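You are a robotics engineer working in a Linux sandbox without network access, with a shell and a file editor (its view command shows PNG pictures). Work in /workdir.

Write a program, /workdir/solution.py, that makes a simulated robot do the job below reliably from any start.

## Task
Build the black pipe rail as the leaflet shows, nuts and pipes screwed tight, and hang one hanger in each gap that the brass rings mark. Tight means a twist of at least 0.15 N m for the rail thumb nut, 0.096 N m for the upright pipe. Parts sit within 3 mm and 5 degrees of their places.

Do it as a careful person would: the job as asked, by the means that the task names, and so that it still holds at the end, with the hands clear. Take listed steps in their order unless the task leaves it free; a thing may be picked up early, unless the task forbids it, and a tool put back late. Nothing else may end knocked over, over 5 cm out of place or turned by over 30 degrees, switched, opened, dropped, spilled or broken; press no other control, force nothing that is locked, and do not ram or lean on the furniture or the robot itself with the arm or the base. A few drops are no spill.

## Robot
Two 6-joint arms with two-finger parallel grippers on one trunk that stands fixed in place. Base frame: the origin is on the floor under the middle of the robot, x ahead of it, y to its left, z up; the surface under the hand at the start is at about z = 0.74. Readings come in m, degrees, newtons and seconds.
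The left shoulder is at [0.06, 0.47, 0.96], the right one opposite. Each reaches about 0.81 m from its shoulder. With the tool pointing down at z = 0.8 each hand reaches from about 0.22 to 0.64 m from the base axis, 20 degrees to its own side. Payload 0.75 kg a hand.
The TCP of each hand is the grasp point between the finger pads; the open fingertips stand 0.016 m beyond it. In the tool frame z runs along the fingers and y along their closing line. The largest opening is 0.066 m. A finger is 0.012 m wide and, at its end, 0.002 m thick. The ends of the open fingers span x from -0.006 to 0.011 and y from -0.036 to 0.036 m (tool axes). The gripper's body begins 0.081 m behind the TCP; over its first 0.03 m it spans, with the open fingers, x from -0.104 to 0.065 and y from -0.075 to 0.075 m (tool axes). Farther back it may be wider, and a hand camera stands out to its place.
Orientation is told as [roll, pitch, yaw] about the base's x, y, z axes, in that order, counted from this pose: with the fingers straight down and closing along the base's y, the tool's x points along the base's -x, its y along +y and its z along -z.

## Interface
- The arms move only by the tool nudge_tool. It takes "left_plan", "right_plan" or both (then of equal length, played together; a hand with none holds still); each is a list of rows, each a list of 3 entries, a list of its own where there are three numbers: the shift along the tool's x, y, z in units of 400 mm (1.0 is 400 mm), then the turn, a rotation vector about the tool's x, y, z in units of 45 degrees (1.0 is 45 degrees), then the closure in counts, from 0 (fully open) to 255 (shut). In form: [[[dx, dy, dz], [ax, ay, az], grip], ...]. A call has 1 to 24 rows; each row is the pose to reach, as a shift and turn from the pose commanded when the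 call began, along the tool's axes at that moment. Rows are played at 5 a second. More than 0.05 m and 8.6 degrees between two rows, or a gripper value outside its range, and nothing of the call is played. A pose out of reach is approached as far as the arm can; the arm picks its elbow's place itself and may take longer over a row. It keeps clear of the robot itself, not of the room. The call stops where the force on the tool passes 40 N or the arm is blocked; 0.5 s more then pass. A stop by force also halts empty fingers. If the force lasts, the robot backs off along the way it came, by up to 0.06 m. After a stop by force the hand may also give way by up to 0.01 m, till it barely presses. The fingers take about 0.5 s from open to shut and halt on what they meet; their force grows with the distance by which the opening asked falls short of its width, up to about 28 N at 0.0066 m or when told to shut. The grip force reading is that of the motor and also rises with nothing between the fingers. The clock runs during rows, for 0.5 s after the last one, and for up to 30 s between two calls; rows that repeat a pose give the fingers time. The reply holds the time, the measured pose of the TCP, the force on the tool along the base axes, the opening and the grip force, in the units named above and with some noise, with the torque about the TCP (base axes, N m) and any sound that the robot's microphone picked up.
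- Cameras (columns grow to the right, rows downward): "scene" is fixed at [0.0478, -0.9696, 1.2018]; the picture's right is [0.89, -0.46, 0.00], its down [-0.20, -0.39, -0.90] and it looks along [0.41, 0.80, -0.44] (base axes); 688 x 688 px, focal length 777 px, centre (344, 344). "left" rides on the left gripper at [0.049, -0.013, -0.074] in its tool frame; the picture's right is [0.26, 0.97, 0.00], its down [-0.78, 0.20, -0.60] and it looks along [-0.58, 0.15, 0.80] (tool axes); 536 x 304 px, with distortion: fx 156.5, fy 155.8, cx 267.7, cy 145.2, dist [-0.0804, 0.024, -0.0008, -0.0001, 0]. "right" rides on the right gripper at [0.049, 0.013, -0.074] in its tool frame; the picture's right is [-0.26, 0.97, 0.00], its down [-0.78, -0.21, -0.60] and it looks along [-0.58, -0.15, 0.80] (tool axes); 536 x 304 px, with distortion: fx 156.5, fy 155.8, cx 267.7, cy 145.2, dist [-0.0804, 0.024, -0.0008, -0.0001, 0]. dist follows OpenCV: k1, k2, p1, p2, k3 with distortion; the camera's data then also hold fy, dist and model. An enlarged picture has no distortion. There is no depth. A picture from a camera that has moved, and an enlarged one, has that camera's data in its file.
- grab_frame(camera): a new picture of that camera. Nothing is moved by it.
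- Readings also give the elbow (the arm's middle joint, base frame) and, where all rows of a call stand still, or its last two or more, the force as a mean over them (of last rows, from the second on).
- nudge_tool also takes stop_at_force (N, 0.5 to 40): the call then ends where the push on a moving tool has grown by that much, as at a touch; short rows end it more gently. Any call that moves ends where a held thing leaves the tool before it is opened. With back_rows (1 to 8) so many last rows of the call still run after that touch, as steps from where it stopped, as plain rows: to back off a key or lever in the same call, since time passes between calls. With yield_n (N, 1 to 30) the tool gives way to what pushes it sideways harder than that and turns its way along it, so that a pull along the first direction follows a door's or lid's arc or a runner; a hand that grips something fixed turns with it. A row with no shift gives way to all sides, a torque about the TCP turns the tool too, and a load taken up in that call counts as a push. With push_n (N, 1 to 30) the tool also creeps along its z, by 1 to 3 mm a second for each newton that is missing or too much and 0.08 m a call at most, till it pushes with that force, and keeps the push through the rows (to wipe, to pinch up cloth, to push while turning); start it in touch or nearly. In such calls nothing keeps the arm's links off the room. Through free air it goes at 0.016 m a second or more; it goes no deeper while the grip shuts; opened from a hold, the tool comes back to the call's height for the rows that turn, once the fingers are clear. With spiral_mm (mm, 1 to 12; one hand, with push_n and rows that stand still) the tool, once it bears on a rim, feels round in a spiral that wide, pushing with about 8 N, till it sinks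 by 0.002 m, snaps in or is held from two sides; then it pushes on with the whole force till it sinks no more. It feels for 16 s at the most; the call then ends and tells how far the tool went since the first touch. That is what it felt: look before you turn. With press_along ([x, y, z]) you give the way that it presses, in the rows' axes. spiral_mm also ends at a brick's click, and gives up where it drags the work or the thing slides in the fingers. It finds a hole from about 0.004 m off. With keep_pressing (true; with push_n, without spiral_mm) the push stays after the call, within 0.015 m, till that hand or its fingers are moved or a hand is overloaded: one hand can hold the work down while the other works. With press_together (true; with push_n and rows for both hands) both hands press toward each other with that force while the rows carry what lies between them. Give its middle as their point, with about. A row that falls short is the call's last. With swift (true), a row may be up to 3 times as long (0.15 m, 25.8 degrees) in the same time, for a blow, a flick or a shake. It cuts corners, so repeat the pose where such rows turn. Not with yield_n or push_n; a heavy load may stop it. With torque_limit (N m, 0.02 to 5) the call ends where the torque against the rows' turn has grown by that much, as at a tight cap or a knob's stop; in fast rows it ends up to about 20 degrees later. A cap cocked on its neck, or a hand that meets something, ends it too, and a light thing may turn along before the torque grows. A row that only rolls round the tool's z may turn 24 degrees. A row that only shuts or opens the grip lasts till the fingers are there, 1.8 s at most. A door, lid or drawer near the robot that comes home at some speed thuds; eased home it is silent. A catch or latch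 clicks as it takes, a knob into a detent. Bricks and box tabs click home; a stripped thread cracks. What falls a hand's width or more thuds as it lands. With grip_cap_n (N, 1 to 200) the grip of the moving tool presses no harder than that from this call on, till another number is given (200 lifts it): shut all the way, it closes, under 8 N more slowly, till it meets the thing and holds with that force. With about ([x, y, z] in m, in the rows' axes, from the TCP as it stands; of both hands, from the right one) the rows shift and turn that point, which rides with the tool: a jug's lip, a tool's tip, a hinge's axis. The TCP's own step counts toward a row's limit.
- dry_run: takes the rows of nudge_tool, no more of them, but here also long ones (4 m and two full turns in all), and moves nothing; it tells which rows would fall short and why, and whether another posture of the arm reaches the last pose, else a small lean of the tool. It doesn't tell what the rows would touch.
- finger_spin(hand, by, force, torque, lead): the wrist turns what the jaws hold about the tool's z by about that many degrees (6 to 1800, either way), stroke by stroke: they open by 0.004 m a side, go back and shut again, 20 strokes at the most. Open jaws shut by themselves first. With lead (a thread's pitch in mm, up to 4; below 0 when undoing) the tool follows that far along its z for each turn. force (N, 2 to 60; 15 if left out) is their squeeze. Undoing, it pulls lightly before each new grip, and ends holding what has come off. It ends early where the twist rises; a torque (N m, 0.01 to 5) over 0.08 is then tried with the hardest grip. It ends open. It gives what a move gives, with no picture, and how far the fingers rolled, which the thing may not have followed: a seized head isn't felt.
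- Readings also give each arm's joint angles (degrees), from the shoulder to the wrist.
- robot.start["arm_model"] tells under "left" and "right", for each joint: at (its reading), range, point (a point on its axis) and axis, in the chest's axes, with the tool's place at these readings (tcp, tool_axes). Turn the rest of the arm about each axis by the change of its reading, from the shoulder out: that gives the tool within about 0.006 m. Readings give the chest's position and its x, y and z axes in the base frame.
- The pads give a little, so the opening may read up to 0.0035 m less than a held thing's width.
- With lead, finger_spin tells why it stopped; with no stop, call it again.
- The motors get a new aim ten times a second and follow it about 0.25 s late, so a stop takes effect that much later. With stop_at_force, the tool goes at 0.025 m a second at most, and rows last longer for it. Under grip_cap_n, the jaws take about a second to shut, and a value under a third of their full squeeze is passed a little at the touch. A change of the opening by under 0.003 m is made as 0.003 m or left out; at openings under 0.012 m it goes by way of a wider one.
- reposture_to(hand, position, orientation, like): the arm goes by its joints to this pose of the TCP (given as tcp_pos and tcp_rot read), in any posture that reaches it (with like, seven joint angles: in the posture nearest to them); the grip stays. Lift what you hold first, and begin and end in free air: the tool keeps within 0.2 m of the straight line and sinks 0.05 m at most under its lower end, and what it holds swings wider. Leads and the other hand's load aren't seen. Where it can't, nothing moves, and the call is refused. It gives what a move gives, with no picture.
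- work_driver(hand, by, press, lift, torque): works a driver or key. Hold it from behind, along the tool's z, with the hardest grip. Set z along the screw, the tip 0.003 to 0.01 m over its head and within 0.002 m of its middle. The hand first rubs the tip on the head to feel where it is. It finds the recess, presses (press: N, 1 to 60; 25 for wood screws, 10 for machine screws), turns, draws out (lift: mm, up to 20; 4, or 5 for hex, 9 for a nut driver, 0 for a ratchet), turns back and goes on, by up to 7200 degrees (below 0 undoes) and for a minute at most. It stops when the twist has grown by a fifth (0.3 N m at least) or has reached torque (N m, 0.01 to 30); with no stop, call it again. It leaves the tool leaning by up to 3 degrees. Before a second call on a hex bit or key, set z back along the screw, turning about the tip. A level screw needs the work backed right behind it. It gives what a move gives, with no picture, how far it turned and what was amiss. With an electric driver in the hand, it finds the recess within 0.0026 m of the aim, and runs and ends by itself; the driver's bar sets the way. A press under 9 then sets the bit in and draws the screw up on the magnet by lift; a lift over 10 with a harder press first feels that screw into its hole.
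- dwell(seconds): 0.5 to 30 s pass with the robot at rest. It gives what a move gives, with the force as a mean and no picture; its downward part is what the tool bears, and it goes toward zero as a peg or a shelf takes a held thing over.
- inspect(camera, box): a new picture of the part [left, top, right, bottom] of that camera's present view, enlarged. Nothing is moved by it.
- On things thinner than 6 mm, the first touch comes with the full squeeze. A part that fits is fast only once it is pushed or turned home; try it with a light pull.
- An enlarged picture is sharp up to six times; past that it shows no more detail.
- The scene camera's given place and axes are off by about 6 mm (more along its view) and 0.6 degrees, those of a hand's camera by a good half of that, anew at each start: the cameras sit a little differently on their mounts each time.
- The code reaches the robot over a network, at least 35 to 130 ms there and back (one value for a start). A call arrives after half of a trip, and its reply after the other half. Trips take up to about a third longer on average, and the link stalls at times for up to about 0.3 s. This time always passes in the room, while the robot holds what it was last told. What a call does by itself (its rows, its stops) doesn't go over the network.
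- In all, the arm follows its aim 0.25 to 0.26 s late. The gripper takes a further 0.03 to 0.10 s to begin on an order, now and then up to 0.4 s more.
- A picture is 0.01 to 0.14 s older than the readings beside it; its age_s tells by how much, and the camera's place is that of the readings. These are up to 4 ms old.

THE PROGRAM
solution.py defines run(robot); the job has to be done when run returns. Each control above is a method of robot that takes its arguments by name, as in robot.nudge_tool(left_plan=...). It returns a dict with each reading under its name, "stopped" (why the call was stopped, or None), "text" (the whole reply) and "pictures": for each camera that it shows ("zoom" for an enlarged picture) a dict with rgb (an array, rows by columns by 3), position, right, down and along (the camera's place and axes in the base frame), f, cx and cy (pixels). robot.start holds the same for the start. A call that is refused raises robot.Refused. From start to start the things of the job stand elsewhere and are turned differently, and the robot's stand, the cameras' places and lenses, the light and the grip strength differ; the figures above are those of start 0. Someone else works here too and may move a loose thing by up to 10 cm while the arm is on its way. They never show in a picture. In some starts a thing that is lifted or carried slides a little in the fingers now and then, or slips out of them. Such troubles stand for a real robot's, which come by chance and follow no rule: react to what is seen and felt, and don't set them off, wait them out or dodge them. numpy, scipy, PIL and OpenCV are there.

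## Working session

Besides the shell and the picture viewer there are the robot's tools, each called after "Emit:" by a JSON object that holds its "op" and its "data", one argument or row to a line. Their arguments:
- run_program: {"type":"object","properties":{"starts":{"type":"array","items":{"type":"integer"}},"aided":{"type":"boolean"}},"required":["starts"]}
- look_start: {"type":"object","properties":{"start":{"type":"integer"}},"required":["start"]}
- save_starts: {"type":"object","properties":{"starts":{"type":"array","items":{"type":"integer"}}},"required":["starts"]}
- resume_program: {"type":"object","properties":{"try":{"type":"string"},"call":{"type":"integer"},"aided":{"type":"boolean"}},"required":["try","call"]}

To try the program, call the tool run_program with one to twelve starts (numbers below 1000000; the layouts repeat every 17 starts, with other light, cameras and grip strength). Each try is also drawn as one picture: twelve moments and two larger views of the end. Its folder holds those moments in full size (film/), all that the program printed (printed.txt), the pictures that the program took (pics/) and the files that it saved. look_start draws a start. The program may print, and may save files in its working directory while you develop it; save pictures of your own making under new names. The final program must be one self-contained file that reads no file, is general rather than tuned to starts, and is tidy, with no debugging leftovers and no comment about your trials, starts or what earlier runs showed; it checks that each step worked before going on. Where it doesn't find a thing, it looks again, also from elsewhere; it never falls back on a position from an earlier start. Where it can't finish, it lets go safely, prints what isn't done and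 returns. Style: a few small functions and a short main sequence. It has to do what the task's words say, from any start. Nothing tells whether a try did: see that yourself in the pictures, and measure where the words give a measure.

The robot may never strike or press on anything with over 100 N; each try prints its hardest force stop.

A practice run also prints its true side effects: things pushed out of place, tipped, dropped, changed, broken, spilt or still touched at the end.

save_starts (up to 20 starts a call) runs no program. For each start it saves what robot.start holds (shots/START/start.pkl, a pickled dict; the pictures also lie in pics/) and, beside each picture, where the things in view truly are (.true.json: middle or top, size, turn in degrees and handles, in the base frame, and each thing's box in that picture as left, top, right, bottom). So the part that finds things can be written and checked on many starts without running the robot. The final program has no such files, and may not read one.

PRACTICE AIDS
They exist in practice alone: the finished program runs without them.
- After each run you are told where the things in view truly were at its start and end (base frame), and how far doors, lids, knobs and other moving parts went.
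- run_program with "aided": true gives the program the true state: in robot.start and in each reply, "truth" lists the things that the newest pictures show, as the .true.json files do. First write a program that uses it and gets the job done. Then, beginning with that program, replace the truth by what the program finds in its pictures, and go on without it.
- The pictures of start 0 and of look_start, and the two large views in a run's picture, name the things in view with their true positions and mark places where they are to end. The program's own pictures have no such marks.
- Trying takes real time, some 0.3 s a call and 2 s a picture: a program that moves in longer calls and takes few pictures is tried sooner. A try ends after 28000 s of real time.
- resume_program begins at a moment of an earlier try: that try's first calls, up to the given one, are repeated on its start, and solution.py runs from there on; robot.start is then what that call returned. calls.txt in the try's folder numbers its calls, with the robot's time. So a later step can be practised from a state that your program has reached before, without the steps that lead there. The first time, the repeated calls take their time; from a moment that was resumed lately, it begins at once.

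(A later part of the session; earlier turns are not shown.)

View /workdir/tmp/m0.png

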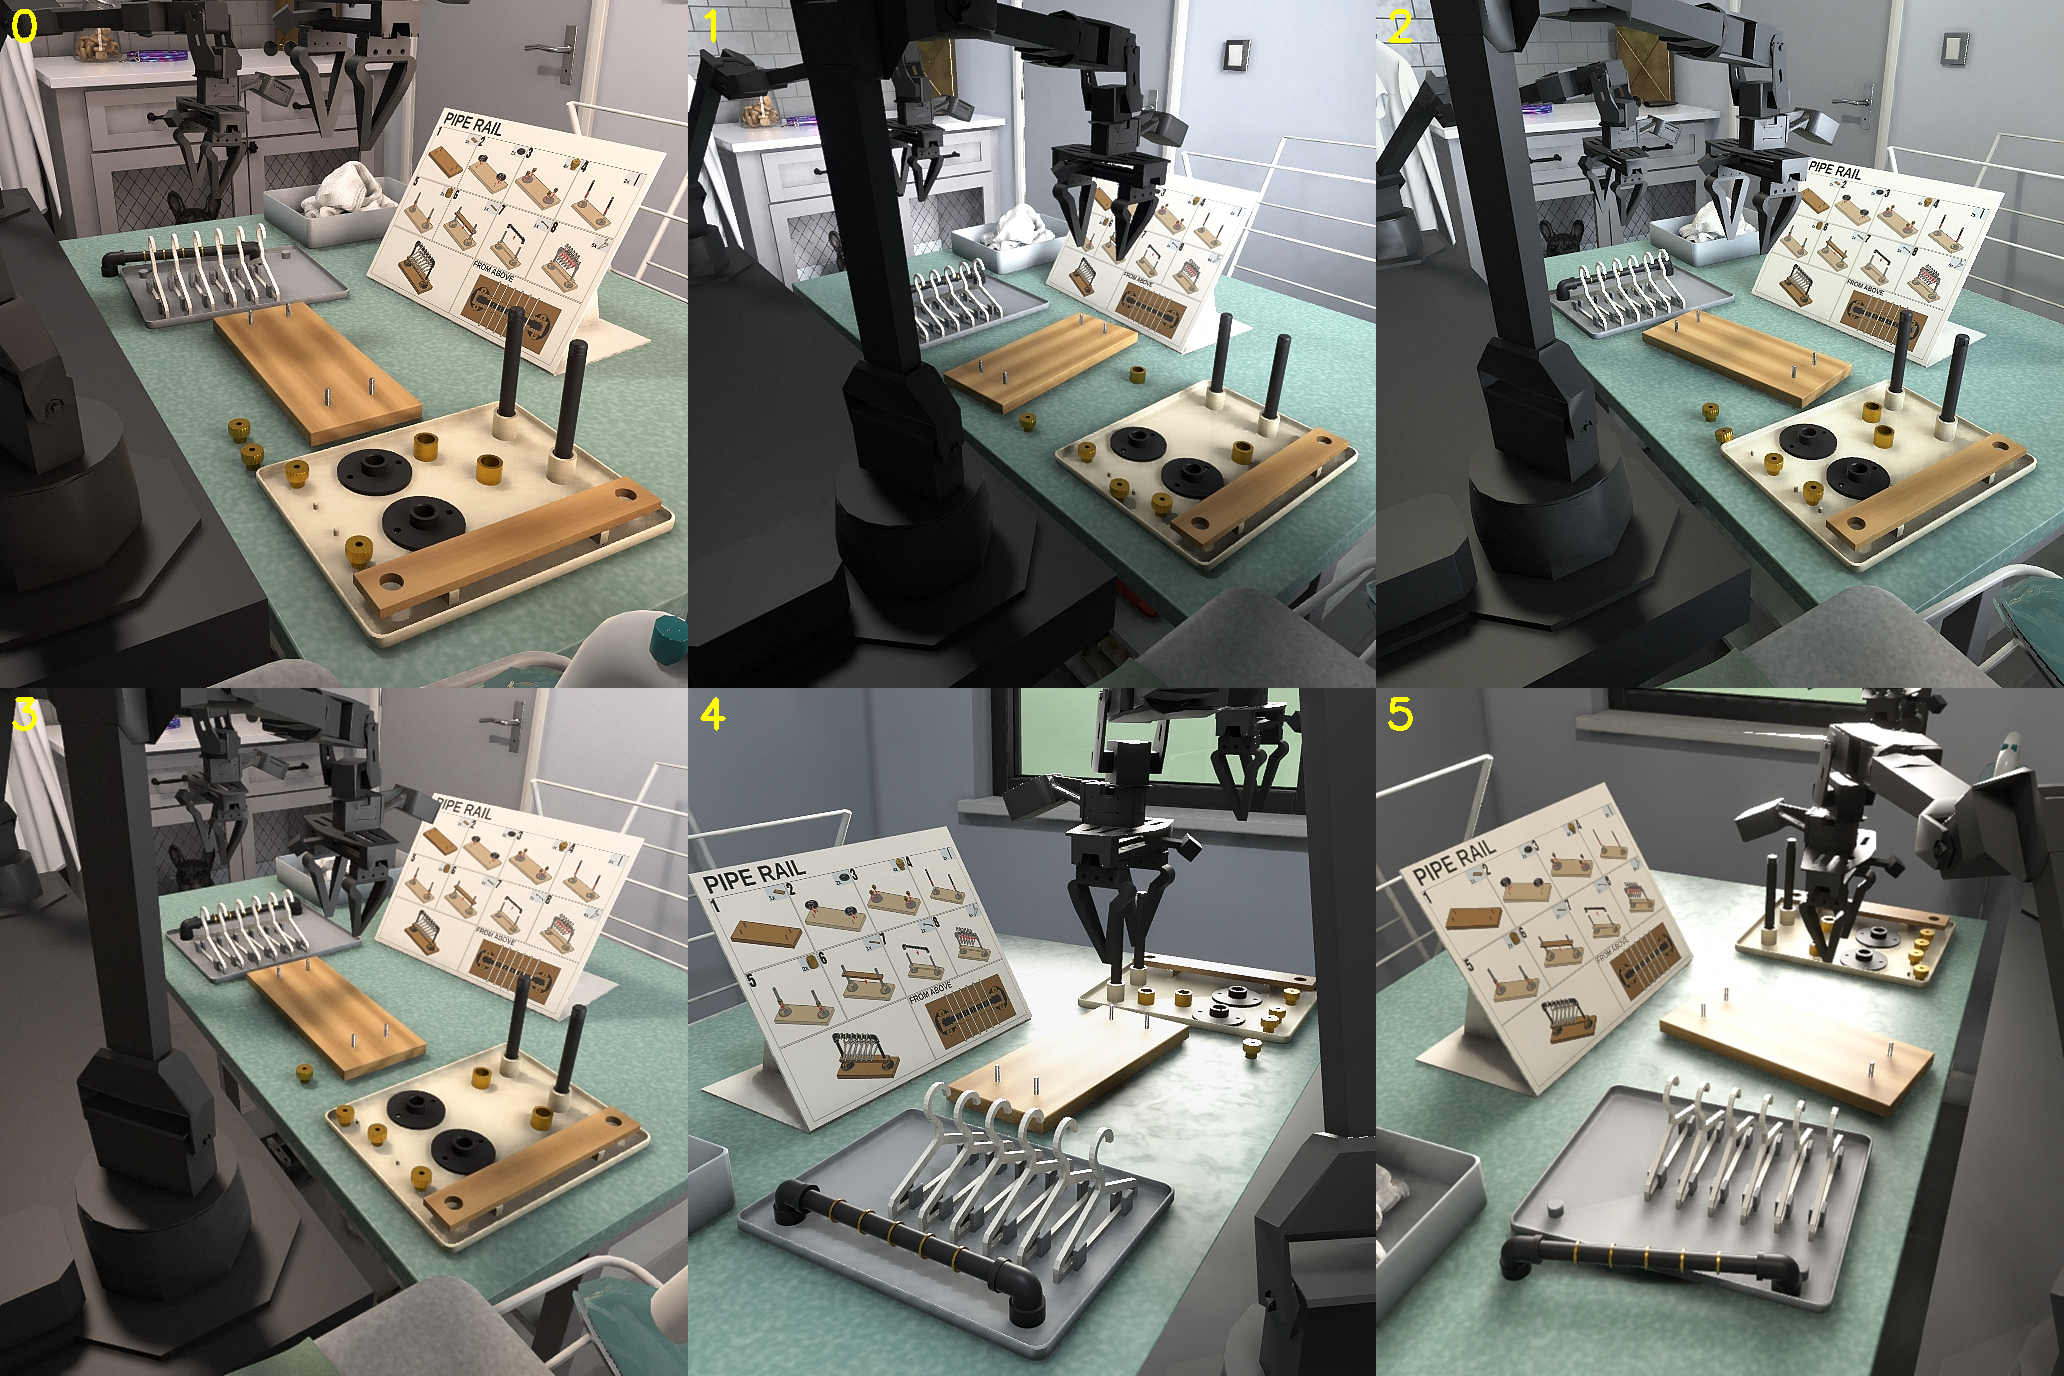

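View /workdir/tmp/m1.png

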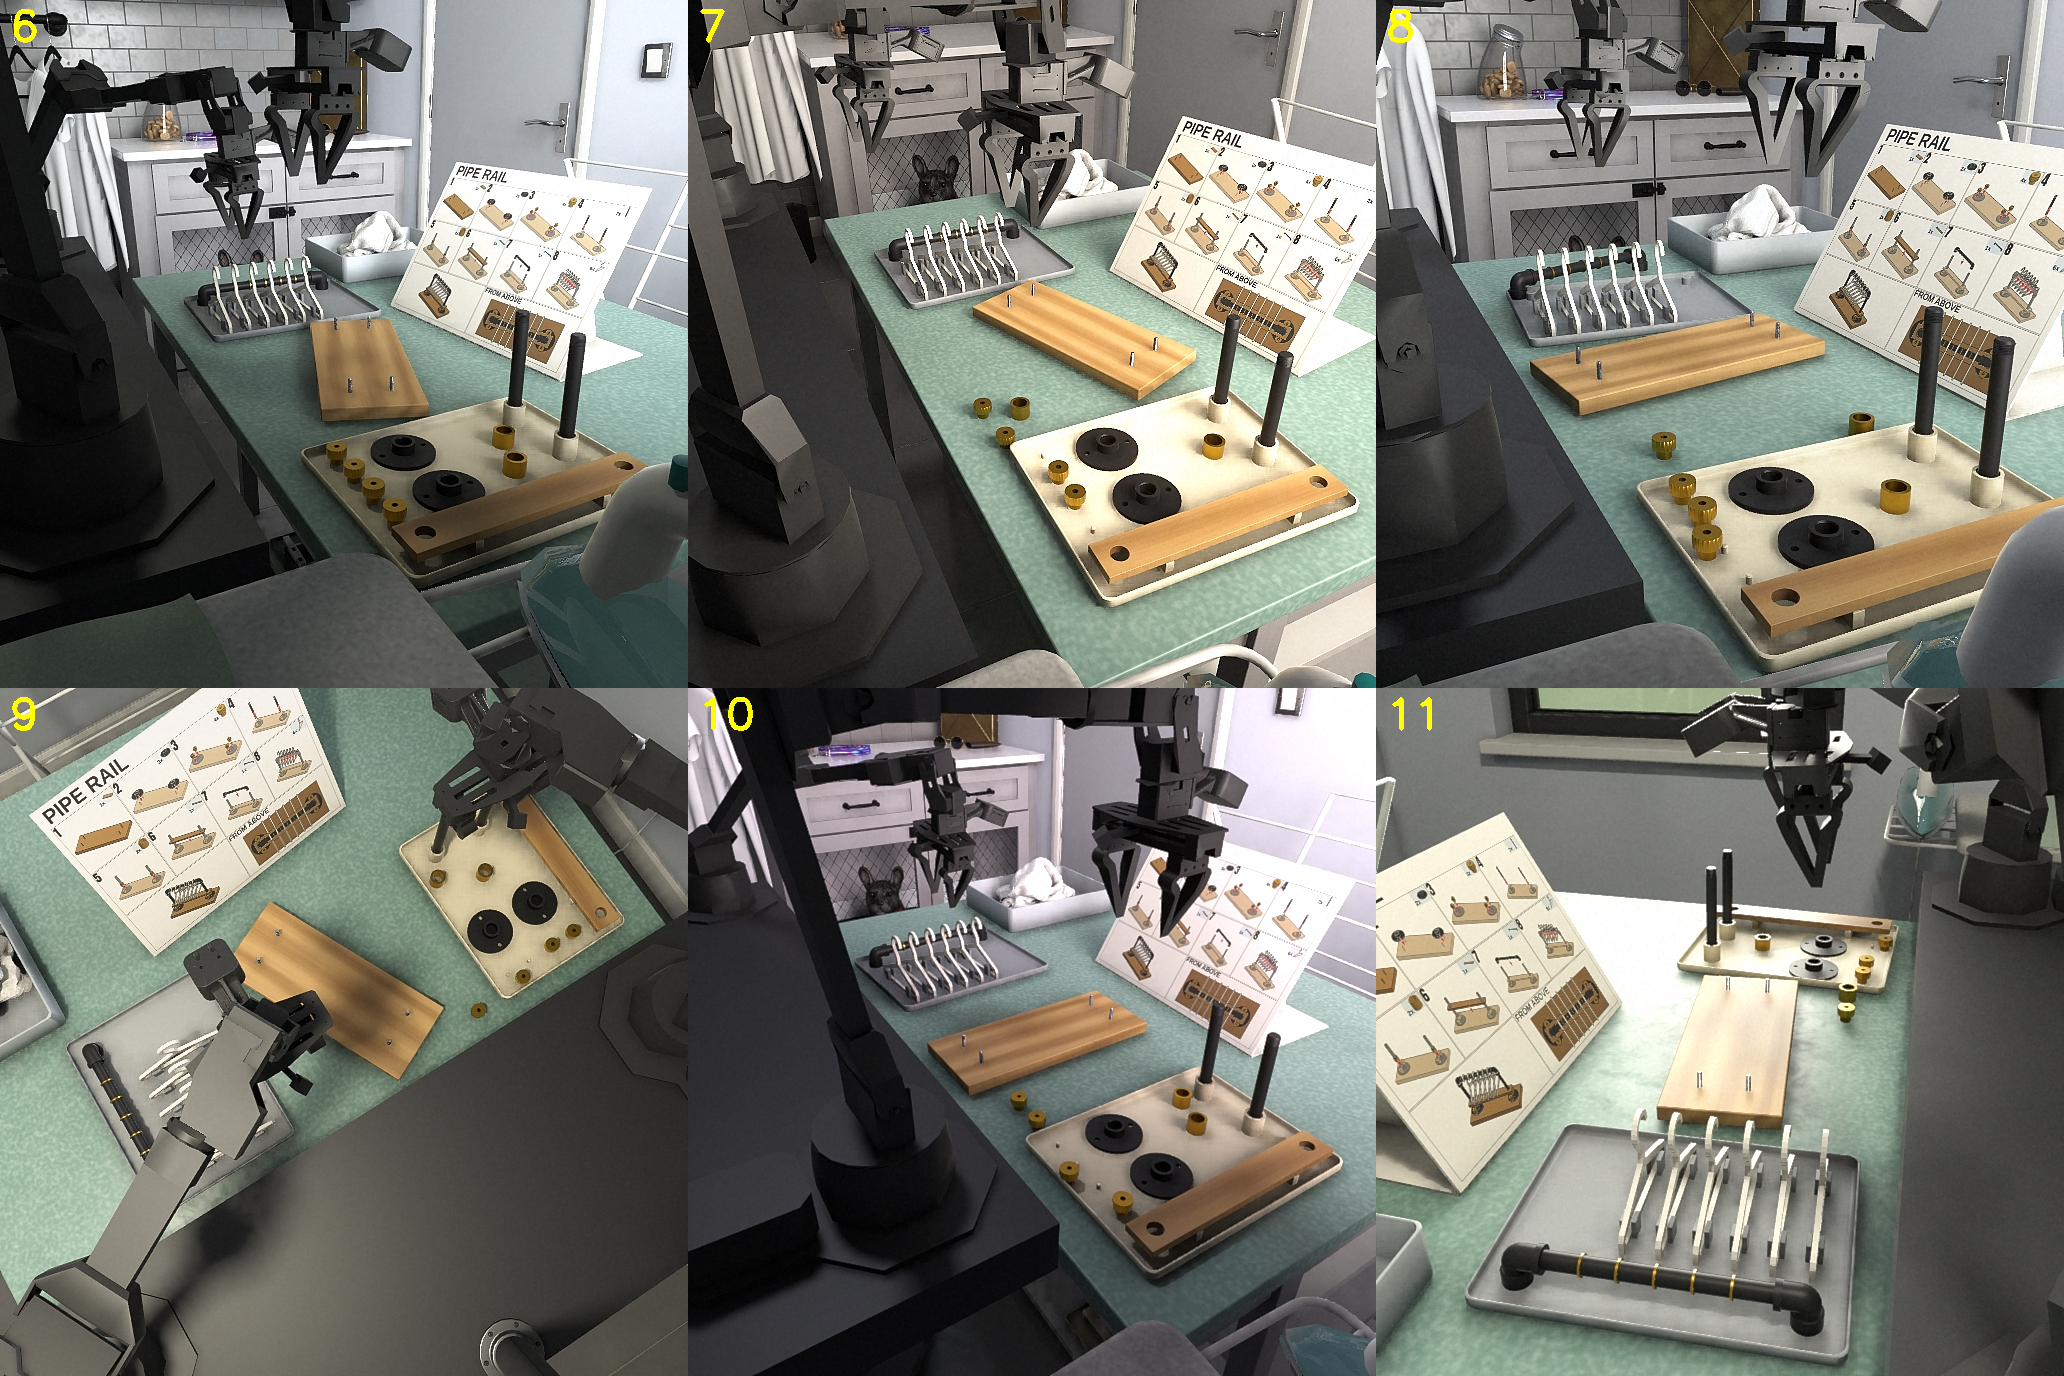

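View /workdir/tmp/m2.png

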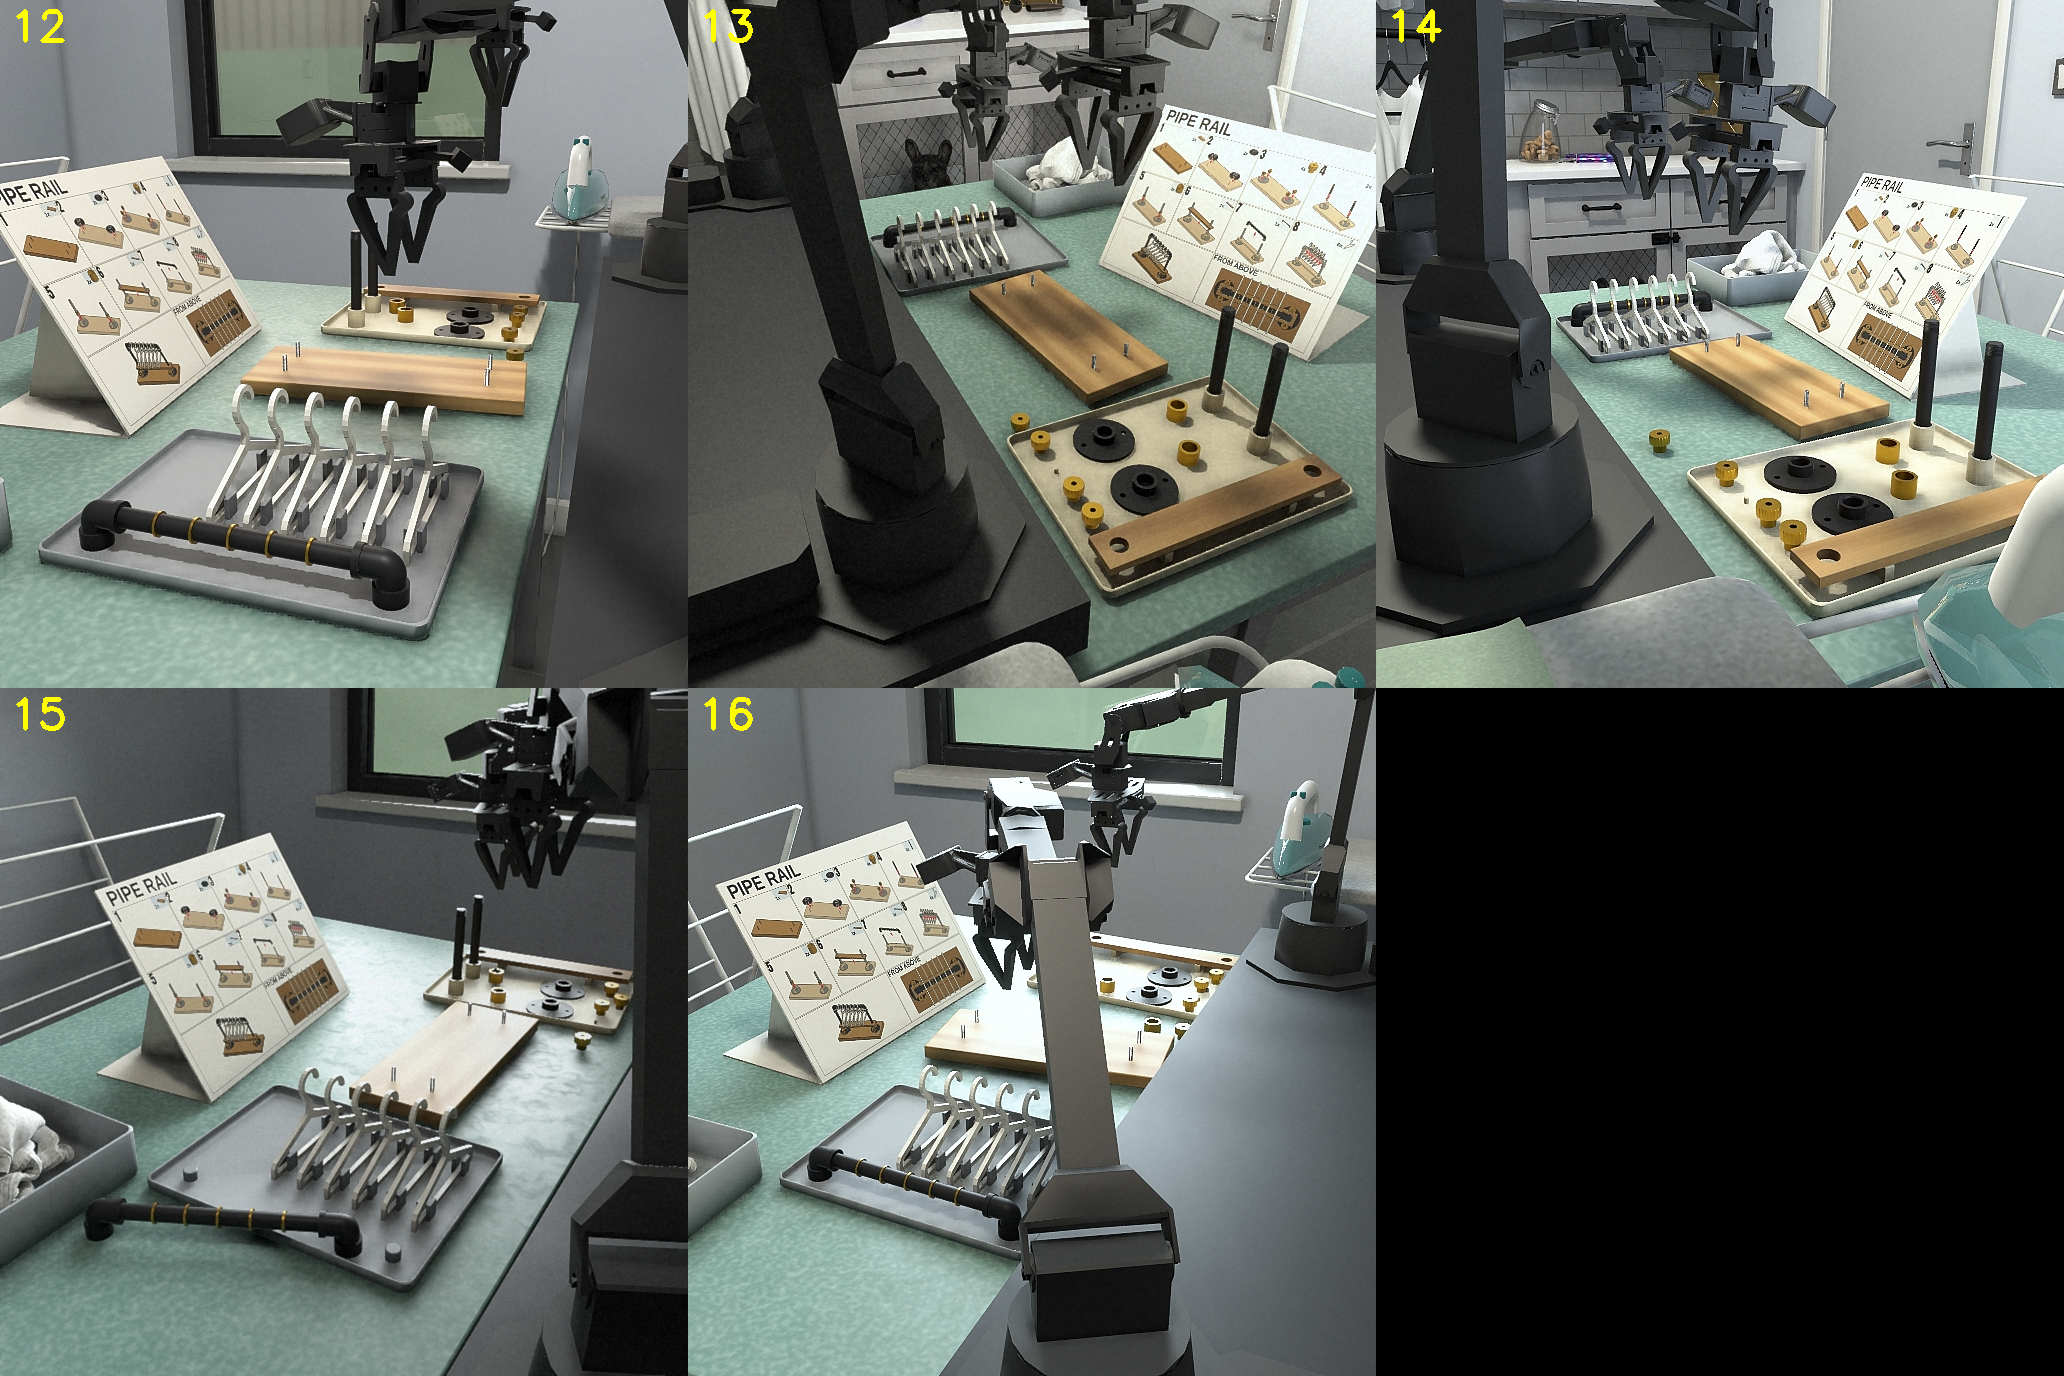

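```bash
cd /workdir; cat > solution.py <<'EOF'
import numpy as np, cv2, os, time, json
from scipy.spatial.transform import Rotation as Rot
R0=np.diag([-1.,1,-1])
def rot(rpy): return Rot.from_euler('xyz',rpy,degrees=True).as_matrix()@R0
class Arm:
    def __init__(s,robot,side):
        s.robot,s.side,s.grip=robot,side,0; s.r=robot.start
    @property
    def p(s): return np.array(s.r[s.side+'_tcp_pos'])
    @property
    def R(s): return rot(s.r[s.side+'_tcp_rot'])
    def step(s,d,w=(0,0,0),n=None,hold=0,**kw):
        d=s.R.T@np.array(d,float); w=s.R.T@np.array(w,float)
        n=n or int(max(np.linalg.norm(d)/0.03,np.degrees(np.linalg.norm(w))/8,0))+1
        rows=[[list(d*k/n/0.4),list(np.degrees(w)*k/n/45),s.grip] for k in range(1,n+1)]
        rows+=[rows[-1]]*hold
        t=time.time()
        s.r=s.robot.nudge_tool(**{s.side+'_plan':rows},**kw)
        print('step',np.round(s.R@d*1000,1),n,'->',s.r[s.side+'_tcp_pos'],s.r[s.side+'_tcp_rot'],s.r[s.side+'_force'],s.r[s.side+'_joint angles'],s.r['stopped'],'%.1f'%s.r['time'],'rt %.2f'%(time.time()-t),list(s.r.get('pictures',{})))
    def go(s,p,R,it=2):
        for i in range(it):
            s.step(np.array(p)-s.p,Rot.from_matrix(R@s.R.T).as_rotvec())
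def run(robot):
    print(os.getcwd(),os.listdir('.'),os.path.exists('/workdir/shots'),os.cpu_count())
    a=Arm(robot,'right')
    def look(box):
        t=time.time(); r=robot.inspect(camera='right',box=box); z=r['pictures']['zoom']
        print('inspect',box,z['rgb'].shape,z['f'],z['cx'],z['cy'],'rt %.2f'%(time.time()-t),list(r))
    look([0,0,536,304]); look([116,0,420,304])
    a.go([0.36,-0.25,0.95],rot([0,0,0]),3)
    print(a.r['text'])
    look([116,0,420,304])
    a.go([0.41,-0.28,0.84],rot([0,0,0]),3)
    t=time.time(); robot.grab_frame(camera='right'); print('grab',time.time()-t)
    look([116,0,420,304]); look([200,40,330,170])
    for d in ([0.0005,0,0],)*8+([-0.0005,0,0],)*12+([0,0.0005,0],)*8+([0,-0.0005,0],)*12+([0,0,0.001],)*8+([0,0,-0.001],)*12:
        a.step(d)
    a.grip=255; a.step([0,0,0],hold=2)
    look([116,0,420,304]); look([200,100,330,230])
    robot.inspect(camera='scene',box=[250,150,450,420])
    print(robot.dry_run(right_plan=[[[0,0.4*k,0],[0,0,0],0] for k in range(4)])['text'])
EOF
```

```text
(no output)
```

Emit:
{"op": "run_program", "data": {
  "starts": [0]
}}

```text
start 0: the program ran to its end; ended at 54 s after 77 calls; force stops 0; side effects: none; picture: runs/003_start0/film.png
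truly, at the start (base frame, m): oak base middle [0.408, -0.157, 0.761], turned -91.0 degrees; pipe flange middle [0.372, -0.4, 0.752], turned -90.0 degrees; brass collar middle [0.436, -0.395, 0.754], turned 93.0 degrees; pipe flange middle [0.372, -0.492, 0.752], turned -90.0 degrees; brass collar middle [0.47, -0.459, 0.754], turned -47.0 degrees; oak brace middle [0.42, -0.564, 0.763], turned 0.0 degrees; top rail middle [0.38, 0.282, 0.763], turned 164.0 degrees; small hanger middle [0.298, 0.15, 0.796], turned -4.0 degrees; small hanger middle [0.332, 0.148, 0.796], turned -4.0 degrees; small hanger middle [0.366, 0.146, 0.796], turned -4.0 degrees; small hanger middle [0.4, 0.143, 0.796], turned -4.0 degrees; small hanger middle [0.434, 0.141, 0.796], turned -4.0 degrees; small hanger middle [0.468, 0.138, 0.796], turned -4.0 degrees; rail thumb nut middle [0.295, -0.381, 0.754], turned -90.0 degrees; rail thumb nut middle [0.275, -0.273, 0.75], turned 144.0 degrees; upright pipe middle [0.535, -0.4, 0.819], turned -90.0 degrees
truly, at the end (base frame, m): oak base middle [0.408, -0.157, 0.761], turned -91.0 degrees; pipe flange middle [0.372, -0.4, 0.752], turned -90.0 degrees; brass collar middle [0.436, -0.395, 0.754], turned 93.0 degrees; pipe flange middle [0.372, -0.492, 0.752], turned -90.0 degrees; brass collar middle [0.47, -0.459, 0.754], turned -47.0 degrees; oak brace middle [0.42, -0.564, 0.763], turned 0.0 degrees; top rail middle [0.38, 0.282, 0.763], turned 164.0 degrees; small hanger middle [0.298, 0.15, 0.796], turned -4.0 degrees; small hanger middle [0.332, 0.148, 0.796], turned -4.0 degrees; small hanger middle [0.366, 0.146, 0.796], turned -4.0 degrees; small hanger middle [0.4, 0.143, 0.796], turned -4.0 degrees; small hanger middle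 [0.434, 0.141, 0.796], turned -4.0 degrees; small hanger middle [0.468, 0.138, 0.796], turned -4.0 degrees; rail thumb nut middle [0.295, -0.381, 0.754], turned -90.0 degrees; rail thumb nut middle [0.275, -0.273, 0.75], turned 144.0 degrees; upright pipe middle [0.535, -0.4, 0.819], turned -90.0 degrees
 []
step [0. 0. 1.] 1 -> [0.4047, -0.2844, 0.8368] [-0.4, 1.2, 0.1] [1.9, 2.3, -3.9] [28.2, 20.2, 0.0, 107.8, 0.3, 53.3, 27.9] None 43.4 rt 0.53 []
step [-0. -0. -1.] 1 -> [0.4046, -0.2845, 0.8369] [-0.4, 1.2, 0.1] [2.2, 1.9, -2.8] [28.2, 20.2, 0.0, 107.8, 0.3, 53.4, 27.9] None 44.1 rt 0.39 []
step [ 0.  0. -1.] 1 -> [0.4048, -0.2844, 0.837] [-0.4, 1.1, 0.1] [1.7, 1.5, -2.4] [28.2, 20.1, 0.0, 107.8, 0.3, 53.3, 27.9] None 44.9 rt 0.39 []
step [-0.  0. -1.] 1 -> [0.4049, -0.2844, 0.8371] [-0.4, 1.1, 0.1] [2.3, 2.6, -2.0] [28.2, 20.1, 0.0, 107.8, 0.3, 53.3, 27.9] None 45.7 rt 0.38 []
step [ 0.  0. -1.] 1 -> [0.4064, -0.2839, 0.837] [-0.2, 0.8, 0.1] [2.4, 1.5, -0.9] [28.2, 20.1, 0.0, 107.8, 0.3, 53.0, 27.8] None 46.4 rt 0.37 []
step [ 0.  0. -1.] 1 -> [0.4064, -0.2839, 0.837] [-0.2, 0.8, 0.1] [2.5, 3.4, -1.7] [28.2, 20.1, 0.0, 107.8, 0.3, 52.9, 27.8] None 47.2 rt 0.39 []
step [ 0.  0. -1.] 1 -> [0.4069, -0.2835, 0.8369] [-0.1, 0.6, 0.1] [2.1, 2.2, 0.0] [28.2, 20.1, 0.0, 107.8, 0.3, 52.6, 27.8] None 48.0 rt 0.39 []
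step [ 0.  0. -1.] 1 -> [0.4072, -0.2834, 0.8369] [0.0, 0.4, 0.1] [0.8, 1.1, 1.5] [28.1, 20.1, 0.0, 107.8, 0.3, 52.5, 27.8] None 48.7 rt 0.55 []
step [ 0.  0. -1.] 1 -> [0.408, -0.2833, 0.8369] [0.1, 0.3, 0.1] [3.0, 2.2, 1.2] [28.1, 20.1, 0.0, 107.8, 0.3, 52.3, 27.8] None 49.5 rt 0.42 []
step [ 0.  0. -1.] 1 -> [0.4084, -0.2831, 0.8368] [0.1, 0.1, 0.1] [2.5, 1.6, 2.0] [28.1, 20.1, 0.0, 107.8, 0.3, 52.1, 27.8] None 50.3 rt 0.51 []
step [ 0.  0. -1.] 1 -> [0.4086, -0.2828, 0.8369] [0.2, 0.0, 0.1] [-0.5, 1.1, 2.6] [28.1, 20.1, 0.0, 107.9, 0.3, 52.0, 27.8] None 51.0 rt 0.48 []
step [-0. -0. -1.] 1 -> [0.4087, -0.2828, 0.8357] [0.2, 0.1, 0.1] [0.0, 1.2, 2.8] [28.1, 20.3, 0.0, 107.9, 0.3, 51.9, 27.8] None 51.8 rt 0.46 []
step [ 0.  0. -1.] 1 -> [0.4084, -0.283, 0.8353] [0.2, 0.0, 0.1] [2.3, 1.5, 2.0] [28.1, 20.3, 0.0, 108.0, 0.3, 51.7, 27.8] None 52.5 rt 0.46 []
step [0. 0. 0.] 1 -> [0.4084, -0.2828, 0.8345] [0.3, 0.0, -0.1] [0.5, 1.5, 2.7] [28.1, 20.3, 0.0, 108.1, 0.3, 51.5, 27.9] None 54.1 rt 0.92 []
inspect [116, 0, 420, 304] (306, 536, 3) 147.2 267.5 145.9 rt 0.47 ['stopped', 'text', '0.94 times; it has an f, cx and cy of its own', 'pictures']
inspect [200, 100, 330, 230] (306, 536, 3) 355.8 274.4 105.2 rt 0.29 ['stopped', 'text', '2.27 times; it has an f, cx and cy of its own', 'pictures']
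right hand would fall short: row 3, 4 (row 3: the arm would meet the other arm; short by 0.099 m and 0.0 degrees; no clear posture reaches the last pose from here)
```

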